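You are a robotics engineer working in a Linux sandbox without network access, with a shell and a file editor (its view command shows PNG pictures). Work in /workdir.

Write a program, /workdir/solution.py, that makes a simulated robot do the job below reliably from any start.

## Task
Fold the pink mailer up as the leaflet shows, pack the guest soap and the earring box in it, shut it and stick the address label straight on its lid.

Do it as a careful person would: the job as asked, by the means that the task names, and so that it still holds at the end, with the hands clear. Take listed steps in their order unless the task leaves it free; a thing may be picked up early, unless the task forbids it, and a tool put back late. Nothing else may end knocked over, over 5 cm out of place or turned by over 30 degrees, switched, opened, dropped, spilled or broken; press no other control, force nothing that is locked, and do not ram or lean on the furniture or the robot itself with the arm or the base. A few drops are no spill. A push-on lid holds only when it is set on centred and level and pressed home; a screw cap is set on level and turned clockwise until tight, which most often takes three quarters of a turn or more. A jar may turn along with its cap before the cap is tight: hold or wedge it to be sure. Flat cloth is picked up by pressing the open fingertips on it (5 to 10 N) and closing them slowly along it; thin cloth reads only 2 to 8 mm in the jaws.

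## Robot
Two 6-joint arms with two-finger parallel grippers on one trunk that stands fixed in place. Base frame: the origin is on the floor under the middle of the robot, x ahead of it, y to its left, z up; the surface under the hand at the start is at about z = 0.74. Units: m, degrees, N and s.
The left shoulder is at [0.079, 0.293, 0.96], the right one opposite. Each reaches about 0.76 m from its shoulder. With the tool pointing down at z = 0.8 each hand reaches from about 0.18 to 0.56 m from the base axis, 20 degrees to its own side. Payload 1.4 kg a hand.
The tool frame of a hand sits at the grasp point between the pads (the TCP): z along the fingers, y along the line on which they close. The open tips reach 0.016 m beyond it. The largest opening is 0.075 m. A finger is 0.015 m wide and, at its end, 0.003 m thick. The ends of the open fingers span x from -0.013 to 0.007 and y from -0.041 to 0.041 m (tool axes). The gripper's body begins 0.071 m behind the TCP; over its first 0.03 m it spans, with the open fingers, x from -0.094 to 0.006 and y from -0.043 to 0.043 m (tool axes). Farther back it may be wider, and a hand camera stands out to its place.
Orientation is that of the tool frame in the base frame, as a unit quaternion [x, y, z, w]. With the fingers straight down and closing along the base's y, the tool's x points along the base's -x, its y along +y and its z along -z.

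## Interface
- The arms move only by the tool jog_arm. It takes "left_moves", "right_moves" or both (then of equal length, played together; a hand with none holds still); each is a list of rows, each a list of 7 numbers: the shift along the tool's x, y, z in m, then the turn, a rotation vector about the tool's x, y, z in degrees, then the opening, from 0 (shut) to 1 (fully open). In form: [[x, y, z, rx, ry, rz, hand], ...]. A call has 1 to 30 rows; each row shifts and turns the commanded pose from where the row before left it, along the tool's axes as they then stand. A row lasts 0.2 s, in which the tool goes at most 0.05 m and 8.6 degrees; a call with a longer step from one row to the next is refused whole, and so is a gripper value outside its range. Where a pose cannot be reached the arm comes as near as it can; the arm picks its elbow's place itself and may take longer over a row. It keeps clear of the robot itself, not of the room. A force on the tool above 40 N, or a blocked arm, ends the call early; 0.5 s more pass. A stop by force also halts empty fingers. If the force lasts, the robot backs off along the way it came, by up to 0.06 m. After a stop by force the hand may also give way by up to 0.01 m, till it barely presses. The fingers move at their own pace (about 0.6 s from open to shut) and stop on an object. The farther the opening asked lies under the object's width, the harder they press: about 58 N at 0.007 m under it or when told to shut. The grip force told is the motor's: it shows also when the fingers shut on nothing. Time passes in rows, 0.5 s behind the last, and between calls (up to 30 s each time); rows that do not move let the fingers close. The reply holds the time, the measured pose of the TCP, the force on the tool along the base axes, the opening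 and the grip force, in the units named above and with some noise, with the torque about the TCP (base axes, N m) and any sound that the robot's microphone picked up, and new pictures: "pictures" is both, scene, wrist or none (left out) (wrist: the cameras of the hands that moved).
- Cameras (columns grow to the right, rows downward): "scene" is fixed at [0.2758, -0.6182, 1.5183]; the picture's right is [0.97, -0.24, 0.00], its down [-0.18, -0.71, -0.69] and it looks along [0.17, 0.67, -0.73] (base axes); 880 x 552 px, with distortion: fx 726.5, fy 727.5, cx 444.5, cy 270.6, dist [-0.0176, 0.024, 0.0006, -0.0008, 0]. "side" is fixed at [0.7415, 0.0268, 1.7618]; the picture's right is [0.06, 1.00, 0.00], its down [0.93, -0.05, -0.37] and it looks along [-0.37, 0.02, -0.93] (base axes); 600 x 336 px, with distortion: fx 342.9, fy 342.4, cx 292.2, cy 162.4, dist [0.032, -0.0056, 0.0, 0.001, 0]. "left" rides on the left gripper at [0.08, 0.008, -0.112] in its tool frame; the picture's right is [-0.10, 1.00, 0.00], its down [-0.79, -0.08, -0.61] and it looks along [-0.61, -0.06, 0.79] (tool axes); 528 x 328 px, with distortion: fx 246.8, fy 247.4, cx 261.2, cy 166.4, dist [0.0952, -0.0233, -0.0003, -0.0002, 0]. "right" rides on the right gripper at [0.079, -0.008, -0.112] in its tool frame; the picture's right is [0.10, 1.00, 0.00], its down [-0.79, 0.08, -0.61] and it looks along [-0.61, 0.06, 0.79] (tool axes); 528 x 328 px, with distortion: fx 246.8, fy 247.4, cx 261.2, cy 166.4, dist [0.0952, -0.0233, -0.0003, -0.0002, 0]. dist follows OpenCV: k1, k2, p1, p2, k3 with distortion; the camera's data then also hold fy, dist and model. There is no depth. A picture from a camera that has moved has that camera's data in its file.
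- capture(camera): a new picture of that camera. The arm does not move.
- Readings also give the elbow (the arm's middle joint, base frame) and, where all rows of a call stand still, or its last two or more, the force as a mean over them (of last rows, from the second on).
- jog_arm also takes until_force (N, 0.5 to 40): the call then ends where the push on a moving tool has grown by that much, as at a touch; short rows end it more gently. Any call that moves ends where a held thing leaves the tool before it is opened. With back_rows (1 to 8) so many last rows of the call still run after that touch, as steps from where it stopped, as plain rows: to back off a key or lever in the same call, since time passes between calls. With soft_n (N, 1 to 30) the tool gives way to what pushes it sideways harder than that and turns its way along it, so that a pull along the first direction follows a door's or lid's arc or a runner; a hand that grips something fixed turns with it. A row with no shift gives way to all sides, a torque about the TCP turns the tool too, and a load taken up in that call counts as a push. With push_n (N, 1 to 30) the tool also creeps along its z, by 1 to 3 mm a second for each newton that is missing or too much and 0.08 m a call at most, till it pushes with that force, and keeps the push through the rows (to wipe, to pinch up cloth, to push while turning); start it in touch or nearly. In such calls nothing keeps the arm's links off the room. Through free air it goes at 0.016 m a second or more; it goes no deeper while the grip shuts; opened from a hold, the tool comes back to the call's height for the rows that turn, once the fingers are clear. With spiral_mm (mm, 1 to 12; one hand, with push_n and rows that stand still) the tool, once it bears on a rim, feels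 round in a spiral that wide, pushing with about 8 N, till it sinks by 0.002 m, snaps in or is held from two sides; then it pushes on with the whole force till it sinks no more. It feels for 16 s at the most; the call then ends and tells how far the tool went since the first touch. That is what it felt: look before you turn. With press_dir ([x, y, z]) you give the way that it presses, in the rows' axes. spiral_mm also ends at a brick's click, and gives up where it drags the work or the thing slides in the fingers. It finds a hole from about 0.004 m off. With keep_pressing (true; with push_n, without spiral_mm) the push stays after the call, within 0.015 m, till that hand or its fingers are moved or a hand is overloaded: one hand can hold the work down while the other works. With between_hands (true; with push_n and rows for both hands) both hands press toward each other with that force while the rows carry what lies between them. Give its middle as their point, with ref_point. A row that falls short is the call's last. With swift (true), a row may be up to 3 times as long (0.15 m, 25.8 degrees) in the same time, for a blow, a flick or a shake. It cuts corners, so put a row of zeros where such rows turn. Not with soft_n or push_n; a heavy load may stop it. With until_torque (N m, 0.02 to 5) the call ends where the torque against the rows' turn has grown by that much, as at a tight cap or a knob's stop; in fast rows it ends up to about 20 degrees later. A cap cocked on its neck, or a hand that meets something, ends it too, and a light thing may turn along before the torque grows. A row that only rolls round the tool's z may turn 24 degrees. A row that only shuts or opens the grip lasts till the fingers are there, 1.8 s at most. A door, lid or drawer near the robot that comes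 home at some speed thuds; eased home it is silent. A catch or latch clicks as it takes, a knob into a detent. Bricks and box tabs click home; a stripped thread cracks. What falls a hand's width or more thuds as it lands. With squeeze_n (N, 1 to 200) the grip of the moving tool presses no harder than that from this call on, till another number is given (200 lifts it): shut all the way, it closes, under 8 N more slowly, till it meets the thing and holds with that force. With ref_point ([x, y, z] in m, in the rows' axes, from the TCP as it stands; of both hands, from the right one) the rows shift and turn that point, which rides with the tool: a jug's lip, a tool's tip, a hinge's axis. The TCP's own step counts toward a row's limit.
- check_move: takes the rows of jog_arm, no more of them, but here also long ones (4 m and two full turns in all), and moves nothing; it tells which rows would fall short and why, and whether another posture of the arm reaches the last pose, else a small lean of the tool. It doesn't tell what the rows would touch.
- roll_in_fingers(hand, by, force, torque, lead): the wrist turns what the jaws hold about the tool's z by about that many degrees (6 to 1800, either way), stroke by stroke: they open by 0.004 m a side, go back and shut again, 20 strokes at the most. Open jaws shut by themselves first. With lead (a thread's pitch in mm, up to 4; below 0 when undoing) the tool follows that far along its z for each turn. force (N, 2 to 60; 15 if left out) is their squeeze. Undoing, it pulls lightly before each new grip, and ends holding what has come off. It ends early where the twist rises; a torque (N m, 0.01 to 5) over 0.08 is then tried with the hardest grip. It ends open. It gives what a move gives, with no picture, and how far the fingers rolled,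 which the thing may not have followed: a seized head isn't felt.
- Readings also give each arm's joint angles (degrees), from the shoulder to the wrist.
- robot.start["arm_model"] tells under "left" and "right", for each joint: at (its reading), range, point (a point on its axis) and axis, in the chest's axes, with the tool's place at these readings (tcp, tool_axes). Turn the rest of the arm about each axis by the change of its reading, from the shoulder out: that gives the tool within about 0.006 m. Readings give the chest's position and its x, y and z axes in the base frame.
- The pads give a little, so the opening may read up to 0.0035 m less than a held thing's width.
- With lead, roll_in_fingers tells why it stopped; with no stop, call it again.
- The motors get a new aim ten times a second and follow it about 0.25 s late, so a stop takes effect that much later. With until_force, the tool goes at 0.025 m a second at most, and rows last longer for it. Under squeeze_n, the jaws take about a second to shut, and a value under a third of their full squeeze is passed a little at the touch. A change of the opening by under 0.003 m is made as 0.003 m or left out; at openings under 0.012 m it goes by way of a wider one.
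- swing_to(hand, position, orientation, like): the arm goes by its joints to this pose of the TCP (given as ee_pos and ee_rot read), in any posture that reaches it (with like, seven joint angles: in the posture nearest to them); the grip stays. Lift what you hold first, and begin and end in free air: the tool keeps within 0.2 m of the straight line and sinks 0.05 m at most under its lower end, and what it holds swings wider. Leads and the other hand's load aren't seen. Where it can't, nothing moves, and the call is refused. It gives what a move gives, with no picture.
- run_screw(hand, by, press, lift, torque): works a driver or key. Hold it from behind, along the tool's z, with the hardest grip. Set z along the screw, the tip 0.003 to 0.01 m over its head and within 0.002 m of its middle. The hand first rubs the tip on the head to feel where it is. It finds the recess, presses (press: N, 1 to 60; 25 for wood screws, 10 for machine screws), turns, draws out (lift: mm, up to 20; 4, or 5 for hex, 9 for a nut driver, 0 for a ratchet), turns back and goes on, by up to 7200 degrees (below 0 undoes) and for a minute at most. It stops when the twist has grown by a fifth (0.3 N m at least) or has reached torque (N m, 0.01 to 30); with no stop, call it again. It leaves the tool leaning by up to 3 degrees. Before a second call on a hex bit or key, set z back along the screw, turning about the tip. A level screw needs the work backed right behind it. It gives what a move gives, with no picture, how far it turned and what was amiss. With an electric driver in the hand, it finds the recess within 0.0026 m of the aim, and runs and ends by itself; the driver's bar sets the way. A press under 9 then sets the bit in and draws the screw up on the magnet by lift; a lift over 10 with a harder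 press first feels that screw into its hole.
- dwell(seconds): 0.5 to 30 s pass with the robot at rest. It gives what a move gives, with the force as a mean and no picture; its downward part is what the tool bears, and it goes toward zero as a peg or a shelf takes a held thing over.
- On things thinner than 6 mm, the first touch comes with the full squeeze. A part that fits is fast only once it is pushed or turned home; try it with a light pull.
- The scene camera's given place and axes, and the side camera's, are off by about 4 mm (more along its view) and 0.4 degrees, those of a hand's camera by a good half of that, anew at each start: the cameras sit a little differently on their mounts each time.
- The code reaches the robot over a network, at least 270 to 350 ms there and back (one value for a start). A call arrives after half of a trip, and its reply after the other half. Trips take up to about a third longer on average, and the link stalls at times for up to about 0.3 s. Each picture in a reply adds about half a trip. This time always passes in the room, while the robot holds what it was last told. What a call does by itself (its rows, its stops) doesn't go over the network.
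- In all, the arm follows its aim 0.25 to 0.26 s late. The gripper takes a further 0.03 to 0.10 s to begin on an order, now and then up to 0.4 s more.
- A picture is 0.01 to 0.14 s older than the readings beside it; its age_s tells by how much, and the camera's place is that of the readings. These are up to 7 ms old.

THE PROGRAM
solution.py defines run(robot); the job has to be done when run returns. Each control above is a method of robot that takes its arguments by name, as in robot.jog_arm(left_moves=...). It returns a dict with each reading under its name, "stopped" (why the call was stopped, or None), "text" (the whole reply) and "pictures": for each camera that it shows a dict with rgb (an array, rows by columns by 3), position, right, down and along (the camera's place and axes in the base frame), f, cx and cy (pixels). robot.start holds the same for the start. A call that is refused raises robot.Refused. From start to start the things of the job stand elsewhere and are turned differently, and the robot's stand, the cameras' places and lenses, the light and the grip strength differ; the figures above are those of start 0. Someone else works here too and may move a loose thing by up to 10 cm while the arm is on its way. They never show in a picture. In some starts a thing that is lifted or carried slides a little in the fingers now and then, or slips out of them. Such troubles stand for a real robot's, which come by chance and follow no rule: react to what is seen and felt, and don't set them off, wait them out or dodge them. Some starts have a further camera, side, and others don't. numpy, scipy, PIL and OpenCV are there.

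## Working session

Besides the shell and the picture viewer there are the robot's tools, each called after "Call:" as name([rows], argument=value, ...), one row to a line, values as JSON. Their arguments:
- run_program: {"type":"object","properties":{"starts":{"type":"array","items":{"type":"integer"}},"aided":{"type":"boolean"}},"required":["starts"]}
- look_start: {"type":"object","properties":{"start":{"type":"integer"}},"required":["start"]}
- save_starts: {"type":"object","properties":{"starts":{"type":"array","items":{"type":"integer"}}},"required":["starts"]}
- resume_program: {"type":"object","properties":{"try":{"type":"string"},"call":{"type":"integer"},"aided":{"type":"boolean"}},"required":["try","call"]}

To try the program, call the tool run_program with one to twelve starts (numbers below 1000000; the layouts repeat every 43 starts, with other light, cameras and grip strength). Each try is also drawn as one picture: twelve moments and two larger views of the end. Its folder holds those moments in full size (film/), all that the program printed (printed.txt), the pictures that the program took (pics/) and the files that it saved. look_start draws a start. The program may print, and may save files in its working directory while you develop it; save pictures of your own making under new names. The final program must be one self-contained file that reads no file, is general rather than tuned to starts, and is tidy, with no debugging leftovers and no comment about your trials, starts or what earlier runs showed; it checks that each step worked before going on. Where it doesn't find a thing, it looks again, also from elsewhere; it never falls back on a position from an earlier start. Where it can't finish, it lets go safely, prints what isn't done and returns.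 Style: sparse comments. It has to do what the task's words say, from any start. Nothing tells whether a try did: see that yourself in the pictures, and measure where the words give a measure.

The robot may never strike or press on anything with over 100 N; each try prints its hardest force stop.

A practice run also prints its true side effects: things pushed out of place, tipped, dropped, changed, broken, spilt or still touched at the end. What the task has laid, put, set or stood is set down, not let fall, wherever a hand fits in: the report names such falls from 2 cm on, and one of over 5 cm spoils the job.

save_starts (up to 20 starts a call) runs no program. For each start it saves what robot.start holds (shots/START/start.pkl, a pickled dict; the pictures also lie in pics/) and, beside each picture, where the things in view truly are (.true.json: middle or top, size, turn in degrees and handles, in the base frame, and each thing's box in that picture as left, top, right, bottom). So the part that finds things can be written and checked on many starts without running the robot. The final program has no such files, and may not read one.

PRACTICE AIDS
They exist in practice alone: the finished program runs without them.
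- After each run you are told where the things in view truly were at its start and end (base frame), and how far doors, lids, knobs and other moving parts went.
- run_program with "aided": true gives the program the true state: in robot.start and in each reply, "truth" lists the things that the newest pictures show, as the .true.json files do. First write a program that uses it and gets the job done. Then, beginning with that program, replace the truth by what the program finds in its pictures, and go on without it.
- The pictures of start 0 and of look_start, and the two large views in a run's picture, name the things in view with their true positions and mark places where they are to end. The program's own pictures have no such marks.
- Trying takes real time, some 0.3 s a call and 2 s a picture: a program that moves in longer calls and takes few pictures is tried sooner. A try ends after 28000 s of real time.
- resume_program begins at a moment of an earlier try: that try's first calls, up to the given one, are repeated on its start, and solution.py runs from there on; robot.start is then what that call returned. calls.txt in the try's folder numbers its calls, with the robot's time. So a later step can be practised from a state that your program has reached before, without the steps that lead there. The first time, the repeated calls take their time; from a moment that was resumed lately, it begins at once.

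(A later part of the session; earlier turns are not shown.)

Call:
run_program(starts=[131,134,135,138,141,143,146,151,156,158,164,169], aided=true)

```text
start 131: the program ran to its end; ended at 508 s after 176 calls; force stops 1, the hardest at 41 N; side effects: order mailer left dust is still touched; order mailer right side is still touched; order mailer right inner is still touched; order mailer left inner is still touched; order mailer lid is still touched; order mailer flap is still touched; picture: runs/056_start131/film.png
truly, at the start (base frame, m): pink mailer middle [0.342, 0.098, 0.741], turned -135.0 degrees; guest soap middle [0.487, 0.348, 0.749], turned 20.0 degrees; pink mailer inside top [0.345, 0.095, 0.743], turned -135.0 degrees; earring box middle [0.309, 0.302, 0.749], turned -20.0 degrees; address label middle [0.377, -0.407, 0.815], turned -60.0 degrees; pink mailer right back ear middle [0.32, -0.039, 0.741], turned to 0.0 degrees (shut 90.0, open 0.0); pink mailer right outer wall middle [0.255, 0.009, 0.741], turned to -0.0 degrees (shut 90.0, open 0.0); pink mailer right wall top middle [0.231, -0.015, 0.741], turned to -0.0 degrees (shut 90.0, open 0.0); pink mailer right inner wall middle [0.208, -0.038, 0.741], turned to -0.0 degrees (shut 90.0, open 0.0); pink mailer left front ear middle [0.364, 0.234, 0.741], turned to -0.0 degrees (shut 90.0, open 0.0); pink mailer right lid wing middle [0.384, -0.091, 0.741], turned to 0.0 degrees (shut 90.0, open 0.0); pink mailer right front ear middle [0.206, 0.074, 0.741], turned to -0.0 degrees (shut 90.0, open 0.0); pink mailer front wall middle [0.284, 0.155, 0.741], turned to 0.0 degrees (shut 90.0, open 0.0); pink mailer back wall middle [0.4, 0.04, 0.741], turned to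 -0.0 degrees (shut 90.0, open 0.0); pink mailer left outer wall middle [0.429, 0.186, 0.741], turned to -0.0 degrees (shut 90.0, open 0.0); pink mailer left wall top middle [0.453, 0.21, 0.741], turned to -0.0 degrees (shut 90.0, open 0.0)
truly, at the end (base frame, m): pink mailer middle [0.272, -0.206, 0.748], turned 23.0 degrees; guest soap middle [0.487, 0.348, 0.749], turned 20.0 degrees; pink mailer inside top [0.27, -0.203, 0.75], turned 23.0 degrees; earring box middle [0.385, 0.402, 0.749], turned 69.0 degrees; address label middle [0.377, -0.407, 0.815], turned -60.0 degrees; pink mailer right inner wall middle [0.339, -0.176, 0.791], turned to 102.9 degrees (shut 90.0, open 0.0); pink mailer right wall top middle [0.353, -0.168, 0.815], turned to 49.7 degrees (shut 90.0, open 0.0); pink mailer right outer wall middle [0.357, -0.169, 0.783], turned to 88.6 degrees (shut 90.0, open 0.0); pink mailer left lid wing middle [0.165, -0.16, 0.852], turned to -104.7 degrees (shut 90.0, open 0.0); pink mailer right front ear middle [0.366, -0.203, 0.787], turned to 89.1 degrees (shut 90.0, open 0.0); pink mailer right back ear middle [0.341, -0.141, 0.781], turned to 89.4 degrees (shut 90.0, open 0.0); pink mailer lid middle [0.244, -0.151, 0.855], turned to 8.7 degrees (shut 90.0, open 0.0); pink mailer right lid wing middle [0.34, -0.11, 0.859], turned to -1.3 degrees (shut 90.0, open 0.0); pink mailer tuck flap middle [0.247, -0.165, 0.927], turned to 35.7 degrees (shut 90.0, open 0.0); pink mailer front wall middle [0.292, -0.258, 0.781], turned to 78.8 degrees (shut 90.0, open 0.0); pink mailer back wall middle [0.249, -0.155, 0.776], turned to 83.9 degrees (shut 90.0, open 0.0)
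truly, parts that move: pink mailer right back ear turns from 90 (shut) to 0 (open) degrees: 0 at the start, 0 to 172 on the way, 89.4 at the end; pink mailer right outer wall turns from 90 (shut) to 0 (open) degrees: -0 at the start, -0 to 90.4 on the way, 88.6 at the end; pink mailer right wall top turns from 90 (shut) to 0 (open) degrees: -0 at the start, -0.1 to 71.7 on the way, 49.7 at the end; pink mailer right inner wall turns from 90 (shut) to 0 (open) degrees: -0 at the start, -0 to 122.3 on the way, 102.9 at the end; pink mailer left front ear turns from 90 (shut) to 0 (open) degrees: -0 at the start, -28.9 to 172 on the way, 88.6 at the end; pink mailer right lid wing turns from 90 (shut) to 0 (open) degrees: 0 at the start, -1.3 to 0.1 on the way, -1.3 at the end; pink mailer right front ear turns from 90 (shut) to 0 (open) degrees: -0 at the start, -28.9 to 172 on the way, 89.1 at the end; pink mailer front wall turns from 90 (shut) to 0 (open) degrees: 0 at the start, 0 to 147.5 on the way, 78.8 at the end

start 134: the program ran to its end; ended at 521 s after 180 calls; force stops 2, the hardest at 44 N; side effects: order mailer right inner is still touched; order mailer lid is still touched; picture: runs/056_start134/film.png
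truly, at the start (base frame, m): pink mailer middle [0.338, 0.148, 0.741], turned -45.0 degrees; guest soap middle [0.392, 0.49, 0.749], turned 5.0 degrees; pink mailer inside top [0.341, 0.151, 0.743], turned -45.0 degrees; earring box middle [0.482, 0.453, 0.749], turned 119.0 degrees; address label middle [0.526, -0.151, 0.815], turned -92.0 degrees; pink mailer front wall middle [0.28, 0.09, 0.741], turned to 0.0 degrees (shut 90.0, open 0.0); pink mailer right front ear middle [0.361, 0.012, 0.741], turned to -0.0 degrees (shut 90.0, open 0.0); pink mailer left lid wing middle [0.378, 0.337, 0.741], turned to 0.0 degrees (shut 90.0, open 0.0); pink mailer left front ear middle [0.201, 0.17, 0.741], turned to -0.0 degrees (shut 90.0, open 0.0); pink mailer right outer wall middle [0.426, 0.061, 0.741], turned to -0.0 degrees (shut 90.0, open 0.0); pink mailer left back ear middle [0.314, 0.285, 0.741], turned to 0.0 degrees (shut 90.0, open 0.0); pink mailer right wall top middle [0.45, 0.037, 0.741], turned to -0.0 degrees (shut 90.0, open 0.0); pink mailer left outer wall middle [0.25, 0.235, 0.741], turned to -0.0 degrees (shut 90.0, open 0.0); pink mailer right inner wall middle [0.474, 0.014, 0.741], turned to -0.0 degrees (shut 90.0, open 0.0); pink mailer back wall middle [0.396, 0.207, 0.741], turned to -0.0 degrees (shut 90.0, open 0.0); pink mailer left inner wall middle [0.202, 0.282, 0.741], turned to -0.0 degrees (shut 90.0, open 0.0)
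truly, at the end (base frame, m): pink mailer middle [0.238, -0.208, 0.813], turned 21.0 degrees; guest soap middle [0.392, 0.49, 0.749], turned 5.0 degrees; pink mailer inside top [0.237, -0.204, 0.814], turned 21.0 degrees; earring box middle [0.482, 0.453, 0.749], turned 119.0 degrees; address label middle [0.526, -0.151, 0.815], turned -92.0 degrees; pink mailer right wall top middle [0.341, -0.173, 0.786], turned to 50.9 degrees (shut 90.0, open 0.0); pink mailer right inner wall middle [0.313, -0.182, 0.787], turned to 94.0 degrees (shut 90.0, open 0.0); pink mailer right outer wall middle [0.319, -0.179, 0.763], turned to 87.8 degrees (shut 90.0, open 0.0); pink mailer right front ear middle [0.328, -0.212, 0.766], turned to 89.3 degrees (shut 90.0, open 0.0); pink mailer right lid wing middle [0.359, -0.092, 0.812], turned to 0.0 degrees (shut 90.0, open 0.0); pink mailer lid middle [0.294, -0.118, 0.89], turned to 2.7 degrees (shut 90.0, open 0.0); pink mailer back wall middle [0.241, -0.147, 0.836], turned to 77.9 degrees (shut 90.0, open 0.0); pink mailer front wall middle [0.276, -0.256, 0.83], turned to 79.4 degrees (shut 90.0, open 0.0); pink mailer tuck flap middle [0.344, -0.092, 0.941], turned to 1.3 degrees (shut 90.0, open 0.0); pink mailer left lid wing middle [0.229, -0.144, 0.967], turned to 1.4 degrees (shut 90.0, open 0.0); pink mailer left back ear middle [0.194, -0.19, 0.904], turned to 88.6 degrees (shut 90.0, open 0.0)
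truly, parts that move: pink mailer front wall turns from 90 (shut) to 0 (open) degrees: 0 at the start, 0 to 145.9 on the way, 79.4 at the end; pink mailer right front ear turns from 90 (shut) to 0 (open) degrees: -0 at the start, -26 to 172 on the way, 89.3 at the end; pink mailer left lid wing turns from 90 (shut) to 0 (open) degrees: 0 at the start, 0 to 1.5 on the way, 1.4 at the end; pink mailer left front ear turns from 90 (shut) to 0 (open) degrees: -0 at the start, -26 to 172 on the way, 88.8 at the end; pink mailer right outer wall turns from 90 (shut) to 0 (open) degrees: -0 at the start, -0.1 to 92.4 on the way, 87.8 at the end; pink mailer left back ear turns from 90 (shut) to 0 (open) degrees: 0 at the start, 0 to 172 on the way, 88.6 at the end; pink mailer right wall top turns from 90 (shut) to 0 (open) degrees: -0 at the start, -0.1 to 80 on the way, 50.9 at the end; pink mailer left outer wall turns from 90 (shut) to 0 (open) degrees: -0 at the start, -0 to 90.4 on the way, 50.9 at the end

start 135: the program ran to its end; ended at 857 s after 286 calls; force stops 0; side effects: none; picture: runs/056_start135/film.png
truly, at the start (base frame, m): pink mailer middle [0.46, 0.02, 0.741], turned -66.0 degrees; guest soap middle [0.545, 0.398, 0.749], turned 137.0 degrees; pink mailer inside top [0.464, 0.021, 0.743], turned -66.0 degrees; earring box middle [0.434, 0.327, 0.749], turned -9.0 degrees; address label middle [0.409, -0.36, 0.815], turned -68.0 degrees; pink mailer left inner wall middle [0.383, 0.194, 0.741], turned to -0.0 degrees (shut 90.0, open 0.0); pink mailer left wall top middle [0.396, 0.164, 0.741], turned to -0.0 degrees (shut 90.0, open 0.0); pink mailer left outer wall middle [0.41, 0.133, 0.741], turned to -0.0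 degrees (shut 90.0, open 0.0); pink mailer left front ear middle [0.341, 0.09, 0.741], turned to -0.0 degrees (shut 90.0, open 0.0); pink mailer left back ear middle [0.488, 0.155, 0.741], turned to 0.0 degrees (shut 90.0, open 0.0); pink mailer front wall middle [0.385, -0.014, 0.741], turned to 0.0 degrees (shut 90.0, open 0.0); pink mailer right front ear middle [0.432, -0.116, 0.741], turned to -0.0 degrees (shut 90.0, open 0.0); pink mailer left lid wing middle [0.567, 0.181, 0.741], turned to 0.0 degrees (shut 90.0, open 0.0); pink mailer back wall middle [0.535, 0.053, 0.741], turned to -0.0 degrees (shut 90.0, open 0.0); pink mailer right outer wall middle [0.51, -0.094, 0.741], turned to -0.0 degrees (shut 90.0, open 0.0); pink mailer lid middle [0.609, 0.085, 0.741], turned to -0.0 degrees (shut 90.0, open 0.0)
truly, at the end (base frame, m): pink mailer middle [0.562, -0.053, 0.741], turned -128.0 degrees; guest soap middle [0.577, -0.011, 0.752], turned 142.0 degrees; pink mailer inside top [0.566, -0.056, 0.743], turned -128.0 degrees; earring box middle [0.543, -0.054, 0.752], turned -42.0 degrees; address label middle [0.409, -0.36, 0.815], turned -68.0 degrees; pink mailer tuck flap middle [0.523, -0.022, 0.852], turned to 68.5 degrees (shut 90.0, open 0.0); pink mailer right lid wing middle [0.513, -0.113, 0.817], turned to 102.7 degrees (shut 90.0, open 0.0); pink mailer right wall top middle [0.507, -0.124, 0.803], turned to 77.2 degrees (shut 90.0, open 0.0); label feeder middle [0.456, -0.342, 0.777], turned -68.0 degrees; pink mailer right back ear middle [0.529, -0.142, 0.77], turned to 89.5 degrees (shut 90.0, open 0.0); pink mailer right outer wall middle [0.505, -0.127, 0.772], turned to 89.7 degrees (shut 90.0, open 0.0); pink mailer right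 inner wall middle [0.509, -0.121, 0.774], turned to 101.9 degrees (shut 90.0, open 0.0); pink mailer left lid wing middle [0.609, 0.009, 0.817], turned to 101.4 degrees (shut 90.0, open 0.0); pink mailer right front ear middle [0.484, -0.106, 0.771], turned to 89.5 degrees (shut 90.0, open 0.0); pink mailer left wall top middle [0.618, 0.017, 0.803], turned to 82.6 degrees (shut 90.0, open 0.0); pink mailer left front ear middle [0.596, 0.035, 0.771], turned to 89.5 degrees (shut 90.0, open 0.0)
truly, parts that move: pink mailer left inner wall turns from 90 (shut) to 0 (open) degrees: -0 at the start, -0 to 111 on the way, 96.7 at the end; pink mailer left wall top turns from 90 (shut) to 0 (open) degrees: -0 at the start, -0.1 to 99.3 on the way, 82.6 at the end; pink mailer left outer wall turns from 90 (shut) to 0 (open) degrees: -0 at the start, -0 to 90.4 on the way, 89.6 at the end; pink mailer left front ear turns from 90 (shut) to 0 (open) degrees: -0 at the start, -78.9 to 172 on the way, 89.5 at the end; pink mailer left back ear turns from 90 (shut) to 0 (open) degrees: 0 at the start, 0 to 172 on the way, 89.5 at the end; pink mailer front wall turns from 90 (shut) to 0 (open) degrees: 0 at the start, 0 to 161.6 on the way, 89.9 at the end; pink mailer right front ear turns from 90 (shut) to 0 (open) degrees: -0 at the start, -78.9 to 172 on the way, 89.5 at the end; pink mailer left lid wing turns from 90 (shut) to 0 (open) degrees: 0 at the start, -2.8 to 172 on the way, 101.4 at the end

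start 138: the program ran to its end; ended at 686 s after 232 calls; force stops 1, the hardest at 41 N; side effects: none; picture: runs/056_start138/film.png
truly, at the start (base frame, m): pink mailer middle [0.521, -0.014, 0.741], turned 124.0 degrees; guest soap middle [0.468, 0.291, 0.749], turned 93.0 degrees; pink mailer inside top [0.518, -0.016, 0.743], turned 124.0 degrees; earring box middle [0.386, 0.201, 0.749], turned 34.0 degrees; address label middle [0.555, -0.334, 0.815], turned -77.0 degrees; pink mailer tuck flap middle [0.322, -0.147, 0.741], turned to -0.0 degrees (shut 90.0, open 0.0); pink mailer lid middle [0.386, -0.104, 0.741], turned to -0.0 degrees (shut 90.0, open 0.0); pink mailer right lid wing middle [0.328, -0.017, 0.741], turned to 0.0 degrees (shut 90.0, open 0.0); pink mailer right inner wall middle [0.415, 0.145, 0.741], turned to -0.0 degrees (shut 90.0, open 0.0); pink mailer right wall top middle [0.433, 0.117, 0.741], turned to -0.0 degrees (shut 90.0, open 0.0); pink mailer right back ear middle [0.392, 0.035, 0.741], turned to 0.0 degrees (shut 90.0, open 0.0); pink mailer right outer wall middle [0.452, 0.089, 0.741], turned to -0.0 degrees (shut 90.0, open 0.0); pink mailer back wall middle [0.453, -0.059, 0.741], turned to -0.0 degrees (shut 90.0, open 0.0); pink mailer left lid wing middle [0.444, -0.191, 0.741], turned to 0.0 degrees (shut 90.0, open 0.0); pink mailer left back ear middle [0.517, -0.152, 0.741], turned to 0.0 degrees (shut 90.0, open 0.0); pink mailer right front ear middle [0.525, 0.124, 0.741], turned to -0.0 degrees (shut 90.0, open 0.0)
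truly, at the end (base frame, m): pink mailer middle [0.421, 0.007, 0.741], turned -97.0 degrees; guest soap middle [0.468, 0.291, 0.749], turned 93.0 degrees; pink mailer inside top [0.425, 0.007, 0.743], turned -97.0 degrees; earring box middle [0.552, 0.358, 0.749], turned 70.0 degrees; address label middle [0.555, -0.334, 0.815], turned -77.0 degrees; pink mailer right lid wing middle [0.461, -0.103, 0.853], turned to -0.0 degrees (shut 90.0, open 0.0); pink mailer left lid wing middle [0.486, 0.104, 0.852], turned to 0.0 degrees (shut 90.0, open 0.0); pink mailer right wall top middle [0.41, -0.082, 0.803], turned to 79.3 degrees (shut 90.0, open 0.0); pink mailer left wall top middle [0.431, 0.097, 0.803], turned to 79.1 degrees (shut 90.0, open 0.0); pink mailer left front ear middle [0.403, 0.1, 0.77], turned to 89.5 degrees (shut 90.0, open 0.0); pink mailer right front ear middle [0.382, -0.079, 0.77], turned to 89.5 degrees (shut 90.0, open 0.0); pink mailer right outer wall middle [0.41, -0.086, 0.772], turned to 89.6 degrees (shut 90.0, open 0.0); pink mailer left outer wall middle [0.432, 0.1, 0.772], turned to 89.6 degrees (shut 90.0, open 0.0); pink mailer left inner wall middle [0.431, 0.093, 0.774], turned to 100.1 degrees (shut 90.0, open 0.0); pink mailer right inner wall middle [0.411, -0.079, 0.774], turned to 99.9 degrees (shut 90.0, open 0.0); pink mailer right back ear middle [0.439, -0.086, 0.771], turned to 89.5 degrees (shut 90.0, open 0.0)
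truly, parts that move: pink mailer tuck flap turns from 90 (shut) to 0 (open) degrees: -0 at the start, -0 to 0.1 on the way, 0.1 at the end; pink mailer lid turns from 90 (shut) to 0 (open) degrees: -0 at the start, -0.1 to 0.5 on the way, -0 at the end; pink mailer right lid wing turns from 90 (shut) to 0 (open) degrees: 0 at the start, 0 to 0.1 on the way, -0 at the end; pink mailer right inner wall turns from 90 (shut) to 0 (open) degrees: -0 at the start, -0.1 to 111.3 on the way, 99.9 at the end; pink mailer right wall top turns from 90 (shut) to 0 (open) degrees: -0 at the start, -0 to 85.8 on the way, 79.3 at the end; pink mailer right back ear turns from 90 (shut) to 0 (open) degrees: 0 at the start, 0 to 172 on the way, 89.5 at the end; pink mailer right outer wall turns from 90 (shut) to 0 (open) degrees: -0 at the start, -0.1 to 90.5 on the way, 89.6 at the end; pink mailer back wall turns from 90 (shut) to 0 (open) degrees: -0 at the start, -0 to 89.8 on the way, 89.1 at the end

start 141: the program ran to its end; ended at 520 s after 169 calls; force stops 1, the hardest at 52 N; side effects: order mailer is still touched; order mailer right inner is still touched; order mailer lid is still touched; picture: runs/056_start141/film.png
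truly, at the start (base frame, m): pink mailer middle [0.398, -0.013, 0.741], turned -177.0 degrees; guest soap middle [0.582, 0.387, 0.749], turned 40.0 degrees; pink mailer inside top [0.398, -0.017, 0.743], turned -177.0 degrees; earring box middle [0.39, 0.296, 0.749], turned -166.0 degrees; address label middle [0.367, -0.392, 0.815], turned -88.0 degrees; pink mailer right back ear middle [0.289, -0.099, 0.741], turned to 0.0 degrees (shut 90.0, open 0.0); pink mailer right outer wall middle [0.274, -0.019, 0.741], turned to -0.0 degrees (shut 90.0, open 0.0); pink mailer right wall top middle [0.24, -0.021, 0.741], turned to -0.0 degrees (shut 90.0, open 0.0); pink mailer right inner wall middle [0.207, -0.022, 0.741], turned to -0.0 degrees (shut 90.0, open 0.0); pink mailer right lid wing middle [0.302, -0.18, 0.741], turned to 0.0 degrees (shut 90.0, open 0.0); pink mailer front wall middle [0.394, 0.069, 0.741], turned to 0.0 degrees (shut 90.0, open 0.0); pink mailer right front ear middle [0.282, 0.062, 0.741], turned to -0.0 degrees (shut 90.0, open 0.0); pink mailer back wall middle [0.402, -0.095, 0.741], turned to -0.0 degrees (shut 90.0, open 0.0); pink mailer lid middle [0.406, -0.175, 0.741], turned to -0.0 degrees (shut 90.0, open 0.0); pink mailer left front ear middle [0.506, 0.073, 0.741], turned to -0.0 degrees (shut 90.0, open 0.0); pink mailer tuck flap middle [0.41, -0.252, 0.741], turned to -0.0 degrees (shut 90.0, open 0.0)
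truly, at the end (base frame, m): pink mailer middle [0.232, -0.2, 0.802], turned 11.0 degrees; guest soap middle [0.582, 0.387, 0.749], turned 40.0 degrees; pink mailer inside top [0.232, -0.196, 0.804], turned 11.0 degrees; earring box middle [0.387, 0.337, 0.749], turned 161.0 degrees; address label middle [0.367, -0.392, 0.815], turned -88.0 degrees; pink mailer right wall top middle [0.344, -0.184, 0.793], turned to 52.1 degrees (shut 90.0, open 0.0); pink mailer right inner wall middle [0.315, -0.188, 0.791], turned to 90.6 degrees (shut 90.0, open 0.0); pink mailer right outer wall middle [0.325, -0.185, 0.767], turned to 86.2 degrees (shut 90.0, open 0.0); pink mailer right front ear middle [0.324, -0.214, 0.767], turned to 89.2 degrees (shut 90.0, open 0.0); pink mailer right back ear middle [0.316, -0.156, 0.772], turned to 89.4 degrees (shut 90.0, open 0.0); pink mailer lid middle [0.293, -0.143, 0.893], turned to 1.6 degrees (shut 90.0, open 0.0); pink mailer right lid wing middle [0.374, -0.127, 0.828], turned to -0.5 degrees (shut 90.0, open 0.0); pink mailer front wall middle [0.258, -0.25, 0.823], turned to 90.6 degrees (shut 90.0, open 0.0); pink mailer back wall middle [0.244, -0.147, 0.83], turned to 88.1 degrees (shut 90.0, open 0.0); pink mailer left lid wing middle [0.213, -0.159, 0.957], turned to 1.2 degrees (shut 90.0, open 0.0); pink mailer tuck flap middle [0.341, -0.141, 0.953], turned to 1.3 degrees (shut 90.0, open 0.0)
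truly, parts that move: pink mailer right back ear turns from 90 (shut) to 0 (open) degrees: 0 at the start, 0 to 172 on the way, 89.4 at the end; pink mailer right outer wall turns from 90 (shut) to 0 (open) degrees: -0 at the start, -0 to 90.5 on the way, 86.2 at the end; pink mailer right wall top turns from 90 (shut) to 0 (open) degrees: -0 at the start, -0 to 81 on the way, 52.1 at the end; pink mailer right inner wall turns from 90 (shut) to 0 (open) degrees: -0 at the start, -0 to 118.1 on the way, 90.6 at the end; pink mailer right lid wing turns from 90 (shut) to 0 (open) degrees: 0 at the start, -0.5 to 0 on the way, -0.5 at the end; pink mailer front wall turns from 90 (shut) to 0 (open) degrees: 0 at the start, 0 to 161.6 on the way, 90.6 at the end; pink mailer right front ear turns from 90 (shut) to 0 (open) degrees: -0 at the start, -78.9 to 172 on the way, 89.2 at the end; pink mailer back wall turns from 90 (shut) to 0 (open) degrees: -0 at the start, -0 to 91 on the way, 88.1 at the end

start 143: the program ran to its end; ended at 341 s after 111 calls; force stops 4, the hardest at 59 N; side effects: none; picture: runs/056_start143/film.png
truly, at the start (base frame, m): pink mailer middle [0.297, -0.007, 0.741], turned -126.0 degrees; guest soap middle [0.485, 0.228, 0.749], turned -101.0 degrees; pink mailer inside top [0.3, -0.009, 0.743], turned -126.0 degrees; earring box middle [0.32, 0.229, 0.749], turned 180.0 degrees; address label middle [0.365, -0.405, 0.815], turned -56.0 degrees; pink mailer right back ear middle [0.295, -0.145, 0.741], turned to 0.0 degrees (shut 90.0, open 0.0); pink mailer left front ear middle [0.299, 0.131, 0.741], turned to -0.0 degrees (shut 90.0, open 0.0); pink mailer left outer wall middle [0.37, 0.093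, 0.741], turned to -0.0 degrees (shut 90.0, open 0.0); pink mailer left wall top middle [0.39, 0.12, 0.741], turned to -0.0 degrees (shut 90.0, open 0.0); pink mailer right lid wing middle [0.366, -0.187, 0.741], turned to 0.0 degrees (shut 90.0, open 0.0); pink mailer back wall middle [0.363, -0.056, 0.741], turned to -0.0 degrees (shut 90.0, open 0.0); pink mailer right outer wall middle [0.223, -0.107, 0.741], turned to -0.0 degrees (shut 90.0, open 0.0); pink mailer left inner wall middle [0.41, 0.147, 0.741], turned to -0.0 degrees (shut 90.0, open 0.0); pink mailer front wall middle [0.231, 0.041, 0.741], turned to 0.0 degrees (shut 90.0, open 0.0); pink mailer right wall top middle [0.203, -0.134, 0.741], turned to -0.0 degrees (shut 90.0, open 0.0); pink mailer lid middle [0.428, -0.103, 0.741], turned to -0.0 degrees (shut 90.0, open 0.0)
truly, at the end (base frame, m): pink mailer middle [0.361, -0.035, 0.759], turned -90.0 degrees; guest soap middle [0.485, 0.228, 0.749], turned -101.0 degrees; pink mailer inside top [0.366, -0.035, 0.759], turned -90.0 degrees; earring box middle [0.391, 0.338, 0.749], turned 163.0 degrees; address label middle [0.365, -0.405, 0.815], turned -56.0 degrees; pink mailer left inner wall middle [0.382, 0.137, 0.813], turned to 1.1 degrees (shut 90.0, open 0.0); pink mailer left wall top middle [0.375, 0.111, 0.794], turned to 1.0 degrees (shut 90.0, open 0.0); pink mailer right inner wall middle [0.36, -0.225, 0.761], turned to 0.0 degrees (shut 90.0, open 0.0); pink mailer left front ear middle [0.342, 0.055, 0.8], turned to 92.2 degrees (shut 90.0, open 0.0); pink mailer right front ear middle [0.34, -0.123, 0.801], turned to 93.9 degrees (shut 90.0, open 0.0); pink mailer right wall top middle [0.36, -0.193, 0.761], turned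 to 0.2 degrees (shut 90.0, open 0.0); pink mailer left outer wall middle [0.368, 0.084, 0.776], turned to 35.4 degrees (shut 90.0, open 0.0); pink mailer right outer wall middle [0.36, -0.159, 0.76], turned to 1.0 degrees (shut 90.0, open 0.0); label feeder middle [0.407, -0.377, 0.777], turned -56.0 degrees; pink mailer right back ear middle [0.436, -0.125, 0.766], turned to 89.7 degrees (shut 90.0, open 0.0); pink mailer left back ear middle [0.438, 0.054, 0.766], turned to 90.6 degrees (shut 90.0, open 0.0)
truly, parts that move: pink mailer right back ear turns from 90 (shut) to 0 (open) degrees: 0 at the start, 0 to 172 on the way, 89.7 at the end; pink mailer left front ear turns from 90 (shut) to 0 (open) degrees: -0 at the start, -78.9 to 172 on the way, 92.2 at the end; pink mailer left outer wall turns from 90 (shut) to 0 (open) degrees: -0 at the start, -0 to 74.2 on the way, 35.4 at the end; pink mailer left wall top turns from 90 (shut) to 0 (open) degrees: -0 at the start, -0.2 to 7.7 on the way, 1 at the end; pink mailer right lid wing turns from 90 (shut) to 0 (open) degrees: 0 at the start, 0 to 0 on the way, 0 at the end; pink mailer back wall turns from 90 (shut) to 0 (open) degrees: -0 at the start, -0 to 60.8 on the way, 24 at the end; pink mailer right outer wall turns from 90 (shut) to 0 (open) degrees: -0 at the start, -0 to 3.7 on the way, 1 at the end; pink mailer left inner wall turns from 90 (shut) to 0 (open) degrees: -0 at the start, -0 to 6.9 on the way, 1.1 at the end

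start 146: the program ran to its end; ended at 644 s after 233 calls; force stops 1, the hardest at 40 N; side effects: none; picture: runs/056_start146/film.png
truly, at the start (base frame, m): pink mailer middle [0.469, 0.062, 0.741], turned -134.0 degrees; guest soap middle [0.614, 0.309, 0.749], turned -136.0 degrees; pink mailer inside top [0.472, 0.06, 0.743], turned -134.0 degrees; earring box middle [0.38, 0.31, 0.749], turned 144.0 degrees; address label middle [0.422, -0.277, 0.815], turned -107.0 degrees; pink mailer right inner wall middle [0.336, -0.074, 0.741], turned to -0.0 degrees (shut 90.0, open 0.0); pink mailer right wall top middle [0.359, -0.051, 0.741], turned to -0.0 degrees (shut 90.0, open 0.0); pink mailer right front ear middle [0.333, 0.038, 0.741], turned to -0.0 degrees (shut 90.0, open 0.0); pink mailer right outer wall middle [0.383, -0.026, 0.741], turned to -0.0 degrees (shut 90.0, open 0.0); pink mailer right back ear middle [0.448, -0.074, 0.741], turned to 0.0 degrees (shut 90.0, open 0.0); pink mailer front wall middle [0.411, 0.119, 0.741], turned to 0.0 degrees (shut 90.0, open 0.0); pink mailer left front ear middle [0.49, 0.199, 0.741], turned to -0.0 degrees (shut 90.0, open 0.0); pink mailer right lid wing middle [0.513, -0.126, 0.741], turned to 0.0 degrees (shut 90.0, open 0.0); pink mailer back wall middle [0.528, 0.005, 0.741], turned to -0.0 degrees (shut 90.0, open 0.0); label feeder middle [0.469, -0.291, 0.777], turned -107.0 degrees; pink mailer left outer wall middle [0.556, 0.151, 0.741], turned to -0.0 degrees (shut 90.0, open 0.0)
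truly, at the end (base frame, m): pink mailer middle [0.434, 0.039, 0.741], turned -103.0 degrees; guest soap middle [0.443, 0.084, 0.752], turned 169.0 degrees; pink mailer inside top [0.438, 0.038, 0.743], turned -103.0 degrees; earring box middle [0.434, 0.022, 0.752], turned 167.0 degrees; address label middle [0.422, -0.277, 0.815], turned -107.0 degrees; pink mailer right lid wing middle [0.462, -0.075, 0.852], turned to 0.2 degrees (shut 90.0, open 0.0); pink mailer right wall top middle [0.413, -0.049, 0.803], turned to 76.2 degrees (shut 90.0, open 0.0); pink mailer left wall top middle [0.455, 0.127, 0.803], turned to 80.2 degrees (shut 90.0, open 0.0); pink mailer left lid wing middle [0.51, 0.128, 0.852], turned to 1.1 degrees (shut 90.0, open 0.0); pink mailer left front ear middle [0.427, 0.133, 0.771], turned to 89.5 degrees (shut 90.0, open 0.0); pink mailer right outer wall middle [0.413, -0.052, 0.772], turned to 89.7 degrees (shut 90.0, open 0.0); pink mailer right front ear middle [0.385, -0.042, 0.771], turned to 89.5 degrees (shut 90.0, open 0.0); pink mailer right inner wall middle [0.414, -0.045, 0.774], turned to 103.0 degrees (shut 90.0, open 0.0); pink mailer tuck flap middle [0.465, 0.031, 0.915], turned to 62.5 degrees (shut 90.0, open 0.0); pink mailer left outer wall middle [0.456, 0.13, 0.772], turned to 89.6 degrees (shut 90.0, open 0.0); pink mailer left inner wall middle [0.454, 0.123, 0.774], turned to 99.1 degrees (shut 90.0, open 0.0)
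truly, parts that move: pink mailer right inner wall turns from 90 (shut) to 0 (open) degrees: -0 at the start, -0 to 109.9 on the way, 103 at the end; pink mailer right wall top turns from 90 (shut) to 0 (open) degrees: -0 at the start, -0 to 82.7 on the way, 76.2 at the end; pink mailer right front ear turns from 90 (shut) to 0 (open) degrees: -0 at the start, -36.3 to 172 on the way, 89.5 at the end; pink mailer right outer wall turns from 90 (shut) to 0 (open) degrees: -0 at the start, -0 to 92 on the way, 89.7 at the end; pink mailer right back ear turns from 90 (shut) to 0 (open) degrees: 0 at the start, 0 to 172 on the way, 89.5 at the end; pink mailer front wall turns from 90 (shut) to 0 (open) degrees: 0 at the start, 0 to 149.3 on the way, 89.5 at the end; pink mailer left front ear turns from 90 (shut) to 0 (open) degrees: -0 at the start, -36.3 to 172 on the way, 89.5 at the end; pink mailer right lid wing turns from 90 (shut) to 0 (open) degrees: 0 at the start, 0 to 0.2 on the way, 0.2 at the end

start 151: the program ran to its end; ended at 508 s after 182 calls; force stops 1, the hardest at 41 N; side effects: order mailer left dust is still touched; order mailer left back ear is still touched; order mailer right side is still touched; order mailer right inner is still touched; order mailer lid is still touched; order mailer flap is still touched; picture: runs/056_start151/film.png
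truly, at the start (base frame, m): pink mailer middle [0.379, 0.215, 0.741], turned -107.0 degrees; guest soap middle [0.428, 0.495, 0.749], turned 147.0 degrees; pink mailer inside top [0.383, 0.214, 0.743], turned -107.0 degrees; earring box middle [0.252, 0.423, 0.749], turned -30.0 degrees; address label middle [0.513, -0.212, 0.815], turned -98.0 degrees; pink mailer right inner wall middle [0.324, 0.033, 0.741], turned to -0.0 degrees (shut 90.0, open 0.0); pink mailer right wall top middle [0.333, 0.064, 0.741], turned to -0.0 degrees (shut 90.0, open 0.0); pink mailer right outer wall middle [0.343, 0.097, 0.741], turned to -0.0 degrees (shut 90.0, open 0.0); pink mailer right front ear middle [0.269, 0.131, 0.741], turned to -0.0 degrees (shut 90.0, open 0.0); pink mailer left front ear middle [0.335, 0.346, 0.741], turned to -0.0 degrees (shut 90.0, open 0.0); pink mailer right back ear middle [0.423, 0.084, 0.741], turned to 0.0 degrees (shut 90.0, open 0.0); pink mailer left wall top middle [0.425, 0.366, 0.741], turned to -0.0 degrees (shut 90.0, open 0.0); pink mailer left inner wall middle [0.435, 0.398, 0.741], turned to -0.0 degrees (shut 90.0, open 0.0); pink mailer left outer wall middle [0.415, 0.334, 0.741], turned to -0.0 degrees (shut 90.0, open 0.0); pink mailer front wall middle [0.301, 0.239, 0.741], turned to 0.0 degrees (shut 90.0, open 0.0); pink mailer right lid wing middle [0.504, 0.068, 0.741], turned to 0.0 degrees (shut 90.0, open 0.0)
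truly, at the end (base frame, m): pink mailer middle [0.267, -0.193, 0.75], turned 19.0 degrees; guest soap middle [0.428, 0.495, 0.749], turned 147.0 degrees; pink mailer inside top [0.266, -0.189, 0.751], turned 19.0 degrees; earring box middle [0.252, 0.423, 0.749], turned -30.0 degrees; address label middle [0.513, -0.212, 0.815], turned -98.0 degrees; pink mailer right inner wall middle [0.334, -0.168, 0.793], turned to 99.0 degrees (shut 90.0, open 0.0); pink mailer left lid wing middle [0.164, -0.143, 0.856], turned to -103.6 degrees (shut 90.0, open 0.0); pink mailer right wall top middle [0.35, -0.162, 0.817], turned to 49.8 degrees (shut 90.0, open 0.0); pink mailer right outer wall middle [0.354, -0.162, 0.784], turned to 89.7 degrees (shut 90.0, open 0.0); pink mailer right front ear middle [0.362, -0.196, 0.787], turned to 89.4 degrees (shut 90.0, open 0.0); pink mailer right back ear middle [0.34, -0.132, 0.784], turned to 89.4 degrees (shut 90.0, open 0.0); pink mailer lid middle [0.244, -0.138, 0.859], turned to 9.2 degrees (shut 90.0, open 0.0); pink mailer right lid wing middle [0.342, -0.103, 0.863], turned to -1.4 degrees (shut 90.0, open 0.0); pink mailer front wall middle [0.285, -0.247, 0.78], turned to 78.1 degrees (shut 90.0, open 0.0); pink mailer tuck flap middle [0.247, -0.157, 0.929], turned to 39.4 degrees (shut 90.0, open 0.0); pink mailer left back ear middle [0.172, -0.191, 0.777], turned to 95.8 degrees (shut 90.0, open 0.0)
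truly, parts that move: pink mailer right inner wall turns from 90 (shut) to 0 (open) degrees: -0 at the start, -0 to 122.2 on the way, 99 at the end; pink mailer right wall top turns from 90 (shut) to 0 (open) degrees: -0 at the start, -0 to 74.5 on the way, 49.8 at the end; pink mailer right outer wall turns from 90 (shut) to 0 (open) degrees: -0 at the start, -0 to 90.4 on the way, 89.7 at the end; pink mailer right front ear turns from 90 (shut) to 0 (open) degrees: -0 at the start, -29 to 172 on the way, 89.4 at the end; pink mailer left front ear turns from 90 (shut) to 0 (open) degrees: -0 at the start, -29 to 172 on the way, 88.7 at the end; pink mailer right back ear turns from 90 (shut) to 0 (open) degrees: 0 at the start, 0 to 172 on the way, 89.4 at the end; pink mailer left wall top turns from 90 (shut) to 0 (open) degrees: -0 at the start, -0.1 to 66.1 on the way, 34.4 at the end; pink mailer left inner wall turns from 90 (shut) to 0 (open) degrees: -0 at the start, -0 to 121.1 on the way, 72 at the end

start 156: the program ran to its end; ended at 536 s after 194 calls; force stops 2, the hardest at 44 N; side effects: order mailer left dust is still touched; picture: runs/056_start156/film.png
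truly, at the start (base frame, m): pink mailer middle [0.324, 0.085, 0.741], turned -127.0 degrees; guest soap middle [0.275, 0.401, 0.749], turned 61.0 degrees; pink mailer inside top [0.327, 0.083, 0.743], turned -127.0 degrees; earring box middle [0.39, 0.354, 0.749], turned -108.0 degrees; address label middle [0.452, -0.251, 0.815], turned -107.0 degrees; pink mailer right outer wall middle [0.249, -0.014, 0.741], turned to -0.0 degrees (shut 90.0, open 0.0); pink mailer left front ear middle [0.328, 0.223, 0.741], turned to -0.0 degrees (shut 90.0, open 0.0); pink mailer right wall top middle [0.228, -0.041, 0.741], turned to -0.0 degrees (shut 90.0, open 0.0); pink mailer right back ear middle [0.32, -0.053, 0.741], turned to 0.0 degrees (shut 90.0, open 0.0); pink mailer right front ear middle [0.192, 0.044, 0.741], turned to -0.0 degrees (shut 90.0, open 0.0); pink mailer right inner wall middle [0.208, -0.067, 0.741], turned to -0.0 degrees (shut 90.0, open 0.0); pink mailer left outer wall middle [0.399, 0.184, 0.741], turned to -0.0 degrees (shut 90.0, open 0.0); pink mailer back wall middle [0.389, 0.035, 0.741], turned to -0.0 degrees (shut 90.0, open 0.0); pink mailer left wall top middle [0.42, 0.211, 0.741], turned to -0.0 degrees (shut 90.0, open 0.0); pink mailer front wall middle [0.259, 0.134, 0.741], turned to 0.0 degrees (shut 90.0, open 0.0); pink mailer left inner wall middle [0.44, 0.237, 0.741], turned to -0.0 degrees (shut 90.0, open 0.0)
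truly, at the end (base frame, m): pink mailer middle [0.351, -0.19, 0.741], turned 40.0 degrees; guest soap middle [0.275, 0.401, 0.749], turned 61.0 degrees; pink mailer inside top [0.349, -0.186, 0.743], turned 40.0 degrees; earring box middle [0.536, 0.332, 0.749], turned -111.0 degrees; address label middle [0.452, -0.251, 0.815], turned -107.0 degrees; pink mailer right inner wall middle [0.43, -0.124, 0.804], turned to 72.4 degrees (shut 90.0, open 0.0); pink mailer tuck flap middle [0.249, -0.068, 0.893], turned to 21.5 degrees (shut 90.0, open 0.0); pink mailer lid middle [0.274, -0.097, 0.828], turned to 1.1 degrees (shut 90.0, open 0.0); pink mailer right front ear middle [0.445, -0.158, 0.775], turned to 85.8 degrees (shut 90.0, open 0.0); pink mailer right wall top middle [0.452, -0.105, 0.793], turned to 40.4 degrees (shut 90.0, open 0.0); pink mailer left lid wing middle [0.194, -0.164, 0.828], turned to -1.5 degrees (shut 90.0, open 0.0); pink mailer right outer wall middle [0.437, -0.117, 0.766], turned to 51.6 degrees (shut 90.0, open 0.0); pink mailer right back ear middle [0.388, -0.091, 0.778], turned to 86.2 degrees (shut 90.0, open 0.0); pink mailer front wall middle [0.389, -0.234, 0.771], turned to 76.6 degrees (shut 90.0, open 0.0); pink mailer left back ear middle [0.249, -0.208, 0.778], turned to 89.2 degrees (shut 90.0, open 0.0); pink mailer back wall middle [0.306, -0.135, 0.765], turned to 50.8 degrees (shut 90.0, open 0.0)
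truly, parts that move: pink mailer right outer wall turns from 90 (shut) to 0 (open) degrees: -0 at the start, -0 to 90.5 on the way, 51.6 at the end; pink mailer left front ear turns from 90 (shut) to 0 (open) degrees: -0 at the start, -32.1 to 172 on the way, 89.2 at the end; pink mailer right wall top turns from 90 (shut) to 0 (open) degrees: -0 at the start, -0.1 to 75.1 on the way, 40.4 at the end; pink mailer right back ear turns from 90 (shut) to 0 (open) degrees: 0 at the start, 0 to 172 on the way, 86.2 at the end; pink mailer right front ear turns from 90 (shut) to 0 (open) degrees: -0 at the start, -32.1 to 172 on the way, 85.8 at the end; pink mailer right inner wall turns from 90 (shut) to 0 (open) degrees: -0 at the start, -0.1 to 124.4 on the way, 72.4 at the end; pink mailer left outer wall turns from 90 (shut) to 0 (open) degrees: -0 at the start, -0 to 90.4 on the way, 1.1 at the end; pink mailer back wall turns from 90 (shut) to 0 (open) degrees: -0 at the start, -0 to 92.7 on the way, 50.8 at the end

start 158: the program ran to its end; ended at 528 s after 199 calls; force stops 3, the hardest at 47 N; side effects: order mailer left dust is still touched; order mailer right inner is still touched; order mailer left roll is still touched; order mailer lid is still touched; order mailer flap is still touched; picture: runs/056_start158/film.png
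truly, at the start (base frame, m): pink mailer middle [0.415, 0.108, 0.741], turned 166.0 degrees; guest soap middle [0.341, 0.339, 0.749], turned 145.0 degrees; pink mailer inside top [0.414, 0.104, 0.743], turned 166.0 degrees; earring box middle [0.24, 0.342, 0.749], turned -66.0 degrees; address label middle [0.429, -0.306, 0.815], turned -84.0 degrees; pink mailer right lid wing middle [0.274, -0.024, 0.741], turned to 0.0 degrees (shut 90.0, open 0.0); pink mailer right front ear middle [0.326, 0.214, 0.741], turned to -0.0 degrees (shut 90.0, open 0.0); pink mailer lid middle [0.375, -0.05, 0.741], turned to -0.0 degrees (shut 90.0, open 0.0); pink mailer tuck flap middle [0.357, -0.124, 0.741], turned to -0.0 degrees (shut 90.0, open 0.0); pink mailer right back ear middle [0.286, 0.057, 0.741], turned to 0.0 degrees (shut 90.0, open 0.0); pink mailer right wall top middle [0.262, 0.147, 0.741], turned to -0.0 degrees (shut 90.0, open 0.0); pink mailer right inner wall middle [0.23, 0.155, 0.741], turned to -0.0 degrees (shut 90.0, open 0.0); pink mailer right outer wall middle [0.295, 0.138, 0.741], turned to -0.0 degrees (shut 90.0, open 0.0); pink mailer back wall middle [0.395, 0.028, 0.741], turned to -0.0 degrees (shut 90.0, open 0.0); pink mailer front wall middle [0.435, 0.187, 0.741], turned to 0.0 degrees (shut 90.0, open 0.0); pink mailer left lid wing middle [0.476, -0.075, 0.741], turned to 0.0 degrees (shut 90.0, open 0.0)
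truly, at the end (base frame, m): pink mailer middle [0.293, -0.197, 0.742], turned 11.0 degrees; guest soap middle [0.535, 0.373, 0.749], turned 160.0 degrees; pink mailer inside top [0.292, -0.193, 0.743], turned 11.0 degrees; earring box middle [0.24, 0.342, 0.749], turned -66.0 degrees; address label middle [0.429, -0.306, 0.815], turned -84.0 degrees; pink mailer right wall top middle [0.385, -0.18, 0.805], turned to 45.2 degrees (shut 90.0, open 0.0); pink mailer right inner wall middle [0.364, -0.184, 0.785], turned to 96.7 degrees (shut 90.0, open 0.0); pink mailer right outer wall middle [0.386, -0.18, 0.772], turned to 87.8 degrees (shut 90.0, open 0.0); pink mailer left lid wing middle [0.183, -0.131, 0.85], turned to -51.2 degrees (shut 90.0, open 0.0); pink mailer right back ear middle [0.375, -0.144, 0.775], turned to 88.8 degrees (shut 90.0, open 0.0); pink mailer right front ear middle [0.388, -0.216, 0.775], turned to 89.0 degrees (shut 90.0, open 0.0); pink mailer right lid wing middle [0.384, -0.116, 0.851], turned to 10.7 degrees (shut 90.0, open 0.0); pink mailer lid middle [0.281, -0.131, 0.851], turned to 12.7 degrees (shut 90.0, open 0.0); pink mailer tuck flap middle [0.283, -0.144, 0.923], turned to 32.9 degrees (shut 90.0, open 0.0); pink mailer back wall middle [0.282, -0.139, 0.771], turned to 76.0 degrees (shut 90.0, open 0.0); pink mailer front wall middle [0.304, -0.254, 0.771], turned to 76.9 degrees (shut 90.0, open 0.0)
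truly, parts that move: pink mailer right lid wing turns from 90 (shut) to 0 (open) degrees: 0 at the start, 0 to 10.7 on the way, 10.7 at the end; pink mailer right front ear turns from 90 (shut) to 0 (open) degrees: -0 at the start, -37 to 172 on the way, 89 at the end; pink mailer lid turns from 90 (shut) to 0 (open) degrees: -0 at the start, -2 to 13.8 on the way, 12.7 at the end; pink mailer tuck flap turns from 90 (shut) to 0 (open) degrees: -0 at the start, -0 to 34.5 on the way, 32.9 at the end; pink mailer right back ear turns from 90 (shut) to 0 (open) degrees: 0 at the start, 0 to 172 on the way, 88.8 at the end; pink mailer right wall top turns from 90 (shut) to 0 (open) degrees: -0 at the start, -0 to 75.6 on the way, 45.2 at the end; pink mailer right inner wall turns from 90 (shut) to 0 (open) degrees: -0 at the start, -0 to 123.6 on the way, 96.7 at the end; pink mailer right outer wall turns from 90 (shut) to 0 (open) degrees: -0 at the start, -0 to 90.4 on the way, 87.8 at the end

start 164: the program ran to its end; ended at 312 s after 103 calls; force stops 2, the hardest at 41 N; side effects: none; picture: runs/056_start164/film.png
truly, at the start (base frame, m): pink mailer middle [0.441, 0.027, 0.741], turned 149.0 degrees; guest soap middle [0.435, 0.449, 0.749], turned -122.0 degrees; pink mailer inside top [0.439, 0.023, 0.743], turned 149.0 degrees; earring box middle [0.356, 0.27, 0.749], turned -102.0 degrees; address label middle [0.524, -0.294, 0.815], turned -83.0 degrees; pink mailer right lid wing middle [0.269, -0.06, 0.741], turned to 0.0 degrees (shut 90.0, open 0.0); pink mailer right back ear middle [0.304, 0.015, 0.741], turned to 0.0 degrees (shut 90.0, open 0.0); pink mailer lid middle [0.358, -0.113, 0.741], turned to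 -0.0 degrees (shut 90.0, open 0.0); pink mailer right front ear middle [0.386, 0.153, 0.741], turned to -0.0 degrees (shut 90.0, open 0.0); pink mailer back wall middle [0.399, -0.044, 0.741], turned to -0.0 degrees (shut 90.0, open 0.0); pink mailer tuck flap middle [0.319, -0.179, 0.741], turned to -0.0 degrees (shut 90.0, open 0.0); pink mailer right outer wall middle [0.335, 0.09, 0.741], turned to -0.0 degrees (shut 90.0, open 0.0); pink mailer right wall top middle [0.306, 0.107, 0.741], turned to -0.0 degrees (shut 90.0, open 0.0); pink mailer right inner wall middle [0.277, 0.124, 0.741], turned to -0.0 degrees (shut 90.0, open 0.0); pink mailer front wall middle [0.483, 0.097, 0.741], turned to 0.0 degrees (shut 90.0, open 0.0); pink mailer left lid wing middle [0.448, -0.166, 0.741], turned to 0.0 degrees (shut 90.0, open 0.0)
truly, at the end (base frame, m): pink mailer middle [0.402, 0.023, 0.751], turned -105.0 degrees; guest soap middle [0.435, 0.449, 0.749], turned -122.0 degrees; pink mailer inside top [0.406, 0.022, 0.751], turned -105.0 degrees; earring box middle [0.386, 0.332, 0.749], turned -109.0 degrees; address label middle [0.524, -0.294, 0.815], turned -83.0 degrees; pink mailer right inner wall middle [0.351, -0.161, 0.751], turned to 0.0 degrees (shut 90.0, open 0.0); pink mailer left front ear middle [0.36, 0.131, 0.792], turned to -83.0 degrees (shut 90.0, open 0.0); pink mailer right wall top middle [0.36, -0.129, 0.751], turned to -0.1 degrees (shut 90.0, open 0.0); pink mailer right front ear middle [0.313, -0.062, 0.791], turned to -44.9 degrees (shut 90.0, open 0.0); pink mailer right outer wall middle [0.369, -0.096, 0.751], turned to 0.1 degrees (shut 90.0, open 0.0); pink mailer left inner wall middle [0.452, 0.207, 0.751], turned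 to 0.1 degrees (shut 90.0, open 0.0); pink mailer left wall top middle [0.444, 0.176, 0.751], turned to -0.1 degrees (shut 90.0, open 0.0); pink mailer right back ear middle [0.454, -0.084, 0.765], turned to 89.9 degrees (shut 90.0, open 0.0); pink mailer left outer wall middle [0.435, 0.143, 0.751], turned to 0.0 degrees (shut 90.0, open 0.0); pink mailer front wall middle [0.357, 0.036, 0.79], turned to 88.5 degrees (shut 90.0, open 0.0); pink mailer right lid wing middle [0.53, -0.12, 0.742], turned to 0.0 degrees (shut 90.0, open 0.0)
truly, parts that move: pink mailer right lid wing turns from 90 (shut) to 0 (open) degrees: 0 at the start, 0 to 0.1 on the way, 0 at the end; pink mailer right back ear turns from 90 (shut) to 0 (open) degrees: 0 at the start, 0 to 172 on the way, 89.9 at the end; pink mailer lid turns from 90 (shut) to 0 (open) degrees: -0 at the start, -0 to 0.4 on the way, 0 at the end; pink mailer right front ear turns from 90 (shut) to 0 (open) degrees: -0 at the start, -78.9 to 0.1 on the way, -44.9 at the end; pink mailer back wall turns from 90 (shut) to 0 (open) degrees: -0 at the start, -0 to 59 on the way, 10.9 at the end; pink mailer tuck flap turns from 90 (shut) to 0 (open) degrees: -0 at the start, -0 to 0.1 on the way, 0.1 at the end; pink mailer right outer wall turns from 90 (shut) to 0 (open) degrees: -0 at the start, -0 to 0.8 on the way, 0.1 at the end; pink mailer right wall top turns from 90 (shut) to 0 (open) degrees: -0 at the start, -0.1 to -0 on the way, -0.1 at the end

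start 169: the program ran to its end; ended at 867 s after 299 calls; force stops 1, the hardest at 41 N; side effects: none; picture: runs/056_start169/film.png
truly, at the start (base frame, m): pink mailer middle [0.54, 0.017, 0.741], turned 78.0 degrees; guest soap middle [0.435, 0.283, 0.749], turned 57.0 degrees; pink mailer inside top [0.537, 0.018, 0.743], turned 78.0 degrees; earring box middle [0.432, 0.398, 0.749], turned -35.0 degrees; address label middle [0.473, -0.288, 0.815], turned -75.0 degrees; pink mailer left lid wing middle [0.36, -0.052, 0.741], turned to 0.0 degrees (shut 90.0, open 0.0); pink mailer left back ear middle [0.438, -0.077, 0.741], turned to 0.0 degrees (shut 90.0, open 0.0); pink mailer lid middle [0.382, 0.05, 0.741], turned to -0.0 degrees (shut 90.0, open 0.0); pink mailer tuck flap middle [0.306, 0.066, 0.741], turned to -0.0 degrees (shut 90.0, open 0.0); pink mailer back wall middle [0.46, 0.034, 0.741], turned to -0.0 degrees (shut 90.0, open 0.0); pink mailer left wall top middle [0.508, -0.138, 0.741], turned to -0.0 degrees (shut 90.0, open 0.0); pink mailer left outer wall middle [0.515, -0.105, 0.741], turned to -0.0 degrees (shut 90.0, open 0.0); pink mailer left inner wall middle [0.501, -0.17, 0.741], turned to -0.0 degrees (shut 90.0, open 0.0); pink mailer right lid wing middle [0.403, 0.152, 0.741], turned to 0.0 degrees (shut 90.0, open 0.0); label feeder middle [0.522, -0.275, 0.777], turned -75.0 degrees; pink mailer right back ear middle [0.485, 0.143, 0.741], turned to 0.0 degrees (shut 90.0, open 0.0)
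truly, at the end (base frame, m): pink mailer middle [0.602, -0.056, 0.741], turned -143.0 degrees; guest soap middle [0.639, -0.031, 0.752], turned -51.0 degrees; pink mailer inside top [0.604, -0.059, 0.743], turned -143.0 degrees; earring box middle [0.589, -0.094, 0.752], turned -53.0 degrees; address label middle [0.473, -0.288, 0.815], turned -75.0 degrees; label feeder middle [0.522, -0.275, 0.777], turned -75.0 degrees; pink mailer tuck flap middle [0.572, -0.016, 0.856], turned to 65.9 degrees (shut 90.0, open 0.0); pink mailer right lid wing middle [0.54, -0.101, 0.819], turned to 102.9 degrees (shut 90.0, open 0.0); pink mailer right wall top middle [0.53, -0.11, 0.803], turned to 78.2 degrees (shut 90.0, open 0.0); pink mailer right outer wall middle [0.528, -0.112, 0.772], turned to 89.7 degrees (shut 90.0, open 0.0); pink mailer right inner wall middle [0.533, -0.108, 0.774], turned to 101.0 degrees (shut 90.0, open 0.0); pink mailer lid middle [0.61, -0.066, 0.835], turned to 49.0 degrees (shut 90.0, open 0.0); pink mailer left lid wing middle [0.663, -0.008, 0.818], turned to 101.2 degrees (shut 90.0, open 0.0); pink mailer front wall middle [0.571, -0.015, 0.772], turned to 90.6 degrees (shut 90.0, open 0.0); pink mailer right front ear middle [0.513, -0.087, 0.77], turned to 89.5 degrees (shut 90.0, open 0.0); pink mailer left wall top middle [0.674, -0.001, 0.803], turned to 82.4 degrees (shut 90.0, open 0.0)
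truly, parts that move: pink mailer left lid wing turns from 90 (shut) to 0 (open) degrees: 0 at the start, 0 to 172 on the way, 101.2 at the end; pink mailer left back ear turns from 90 (shut) to 0 (open) degrees: 0 at the start, 0 to 172 on the way, 89.5 at the end; pink mailer lid turns from 90 (shut) to 0 (open) degrees: -0 at the start, -2.5 to 82.6 on the way, 49 at the end; pink mailer tuck flap turns from 90 (shut) to 0 (open) degrees: -0 at the start, -0 to 122.4 on the way, 65.9 at the end; pink mailer back wall turns from 90 (shut) to 0 (open) degrees: -0 at the start, -0 to 92.4 on the way, 90.4 at the end; pink mailer left wall top turns from 90 (shut) to 0 (open) degrees: -0 at the start, -0.1 to 99 on the way, 82.4 at the end; pink mailer left outer wall turns from 90 (shut) to 0 (open) degrees: -0 at the start, -0 to 90.4 on the way, 89.6 at the end; pink mailer left inner wall turns from 90 (shut) to 0 (open) degrees: -0 at the start, -0 to 111.6 on the way, 96.9 at the end
```

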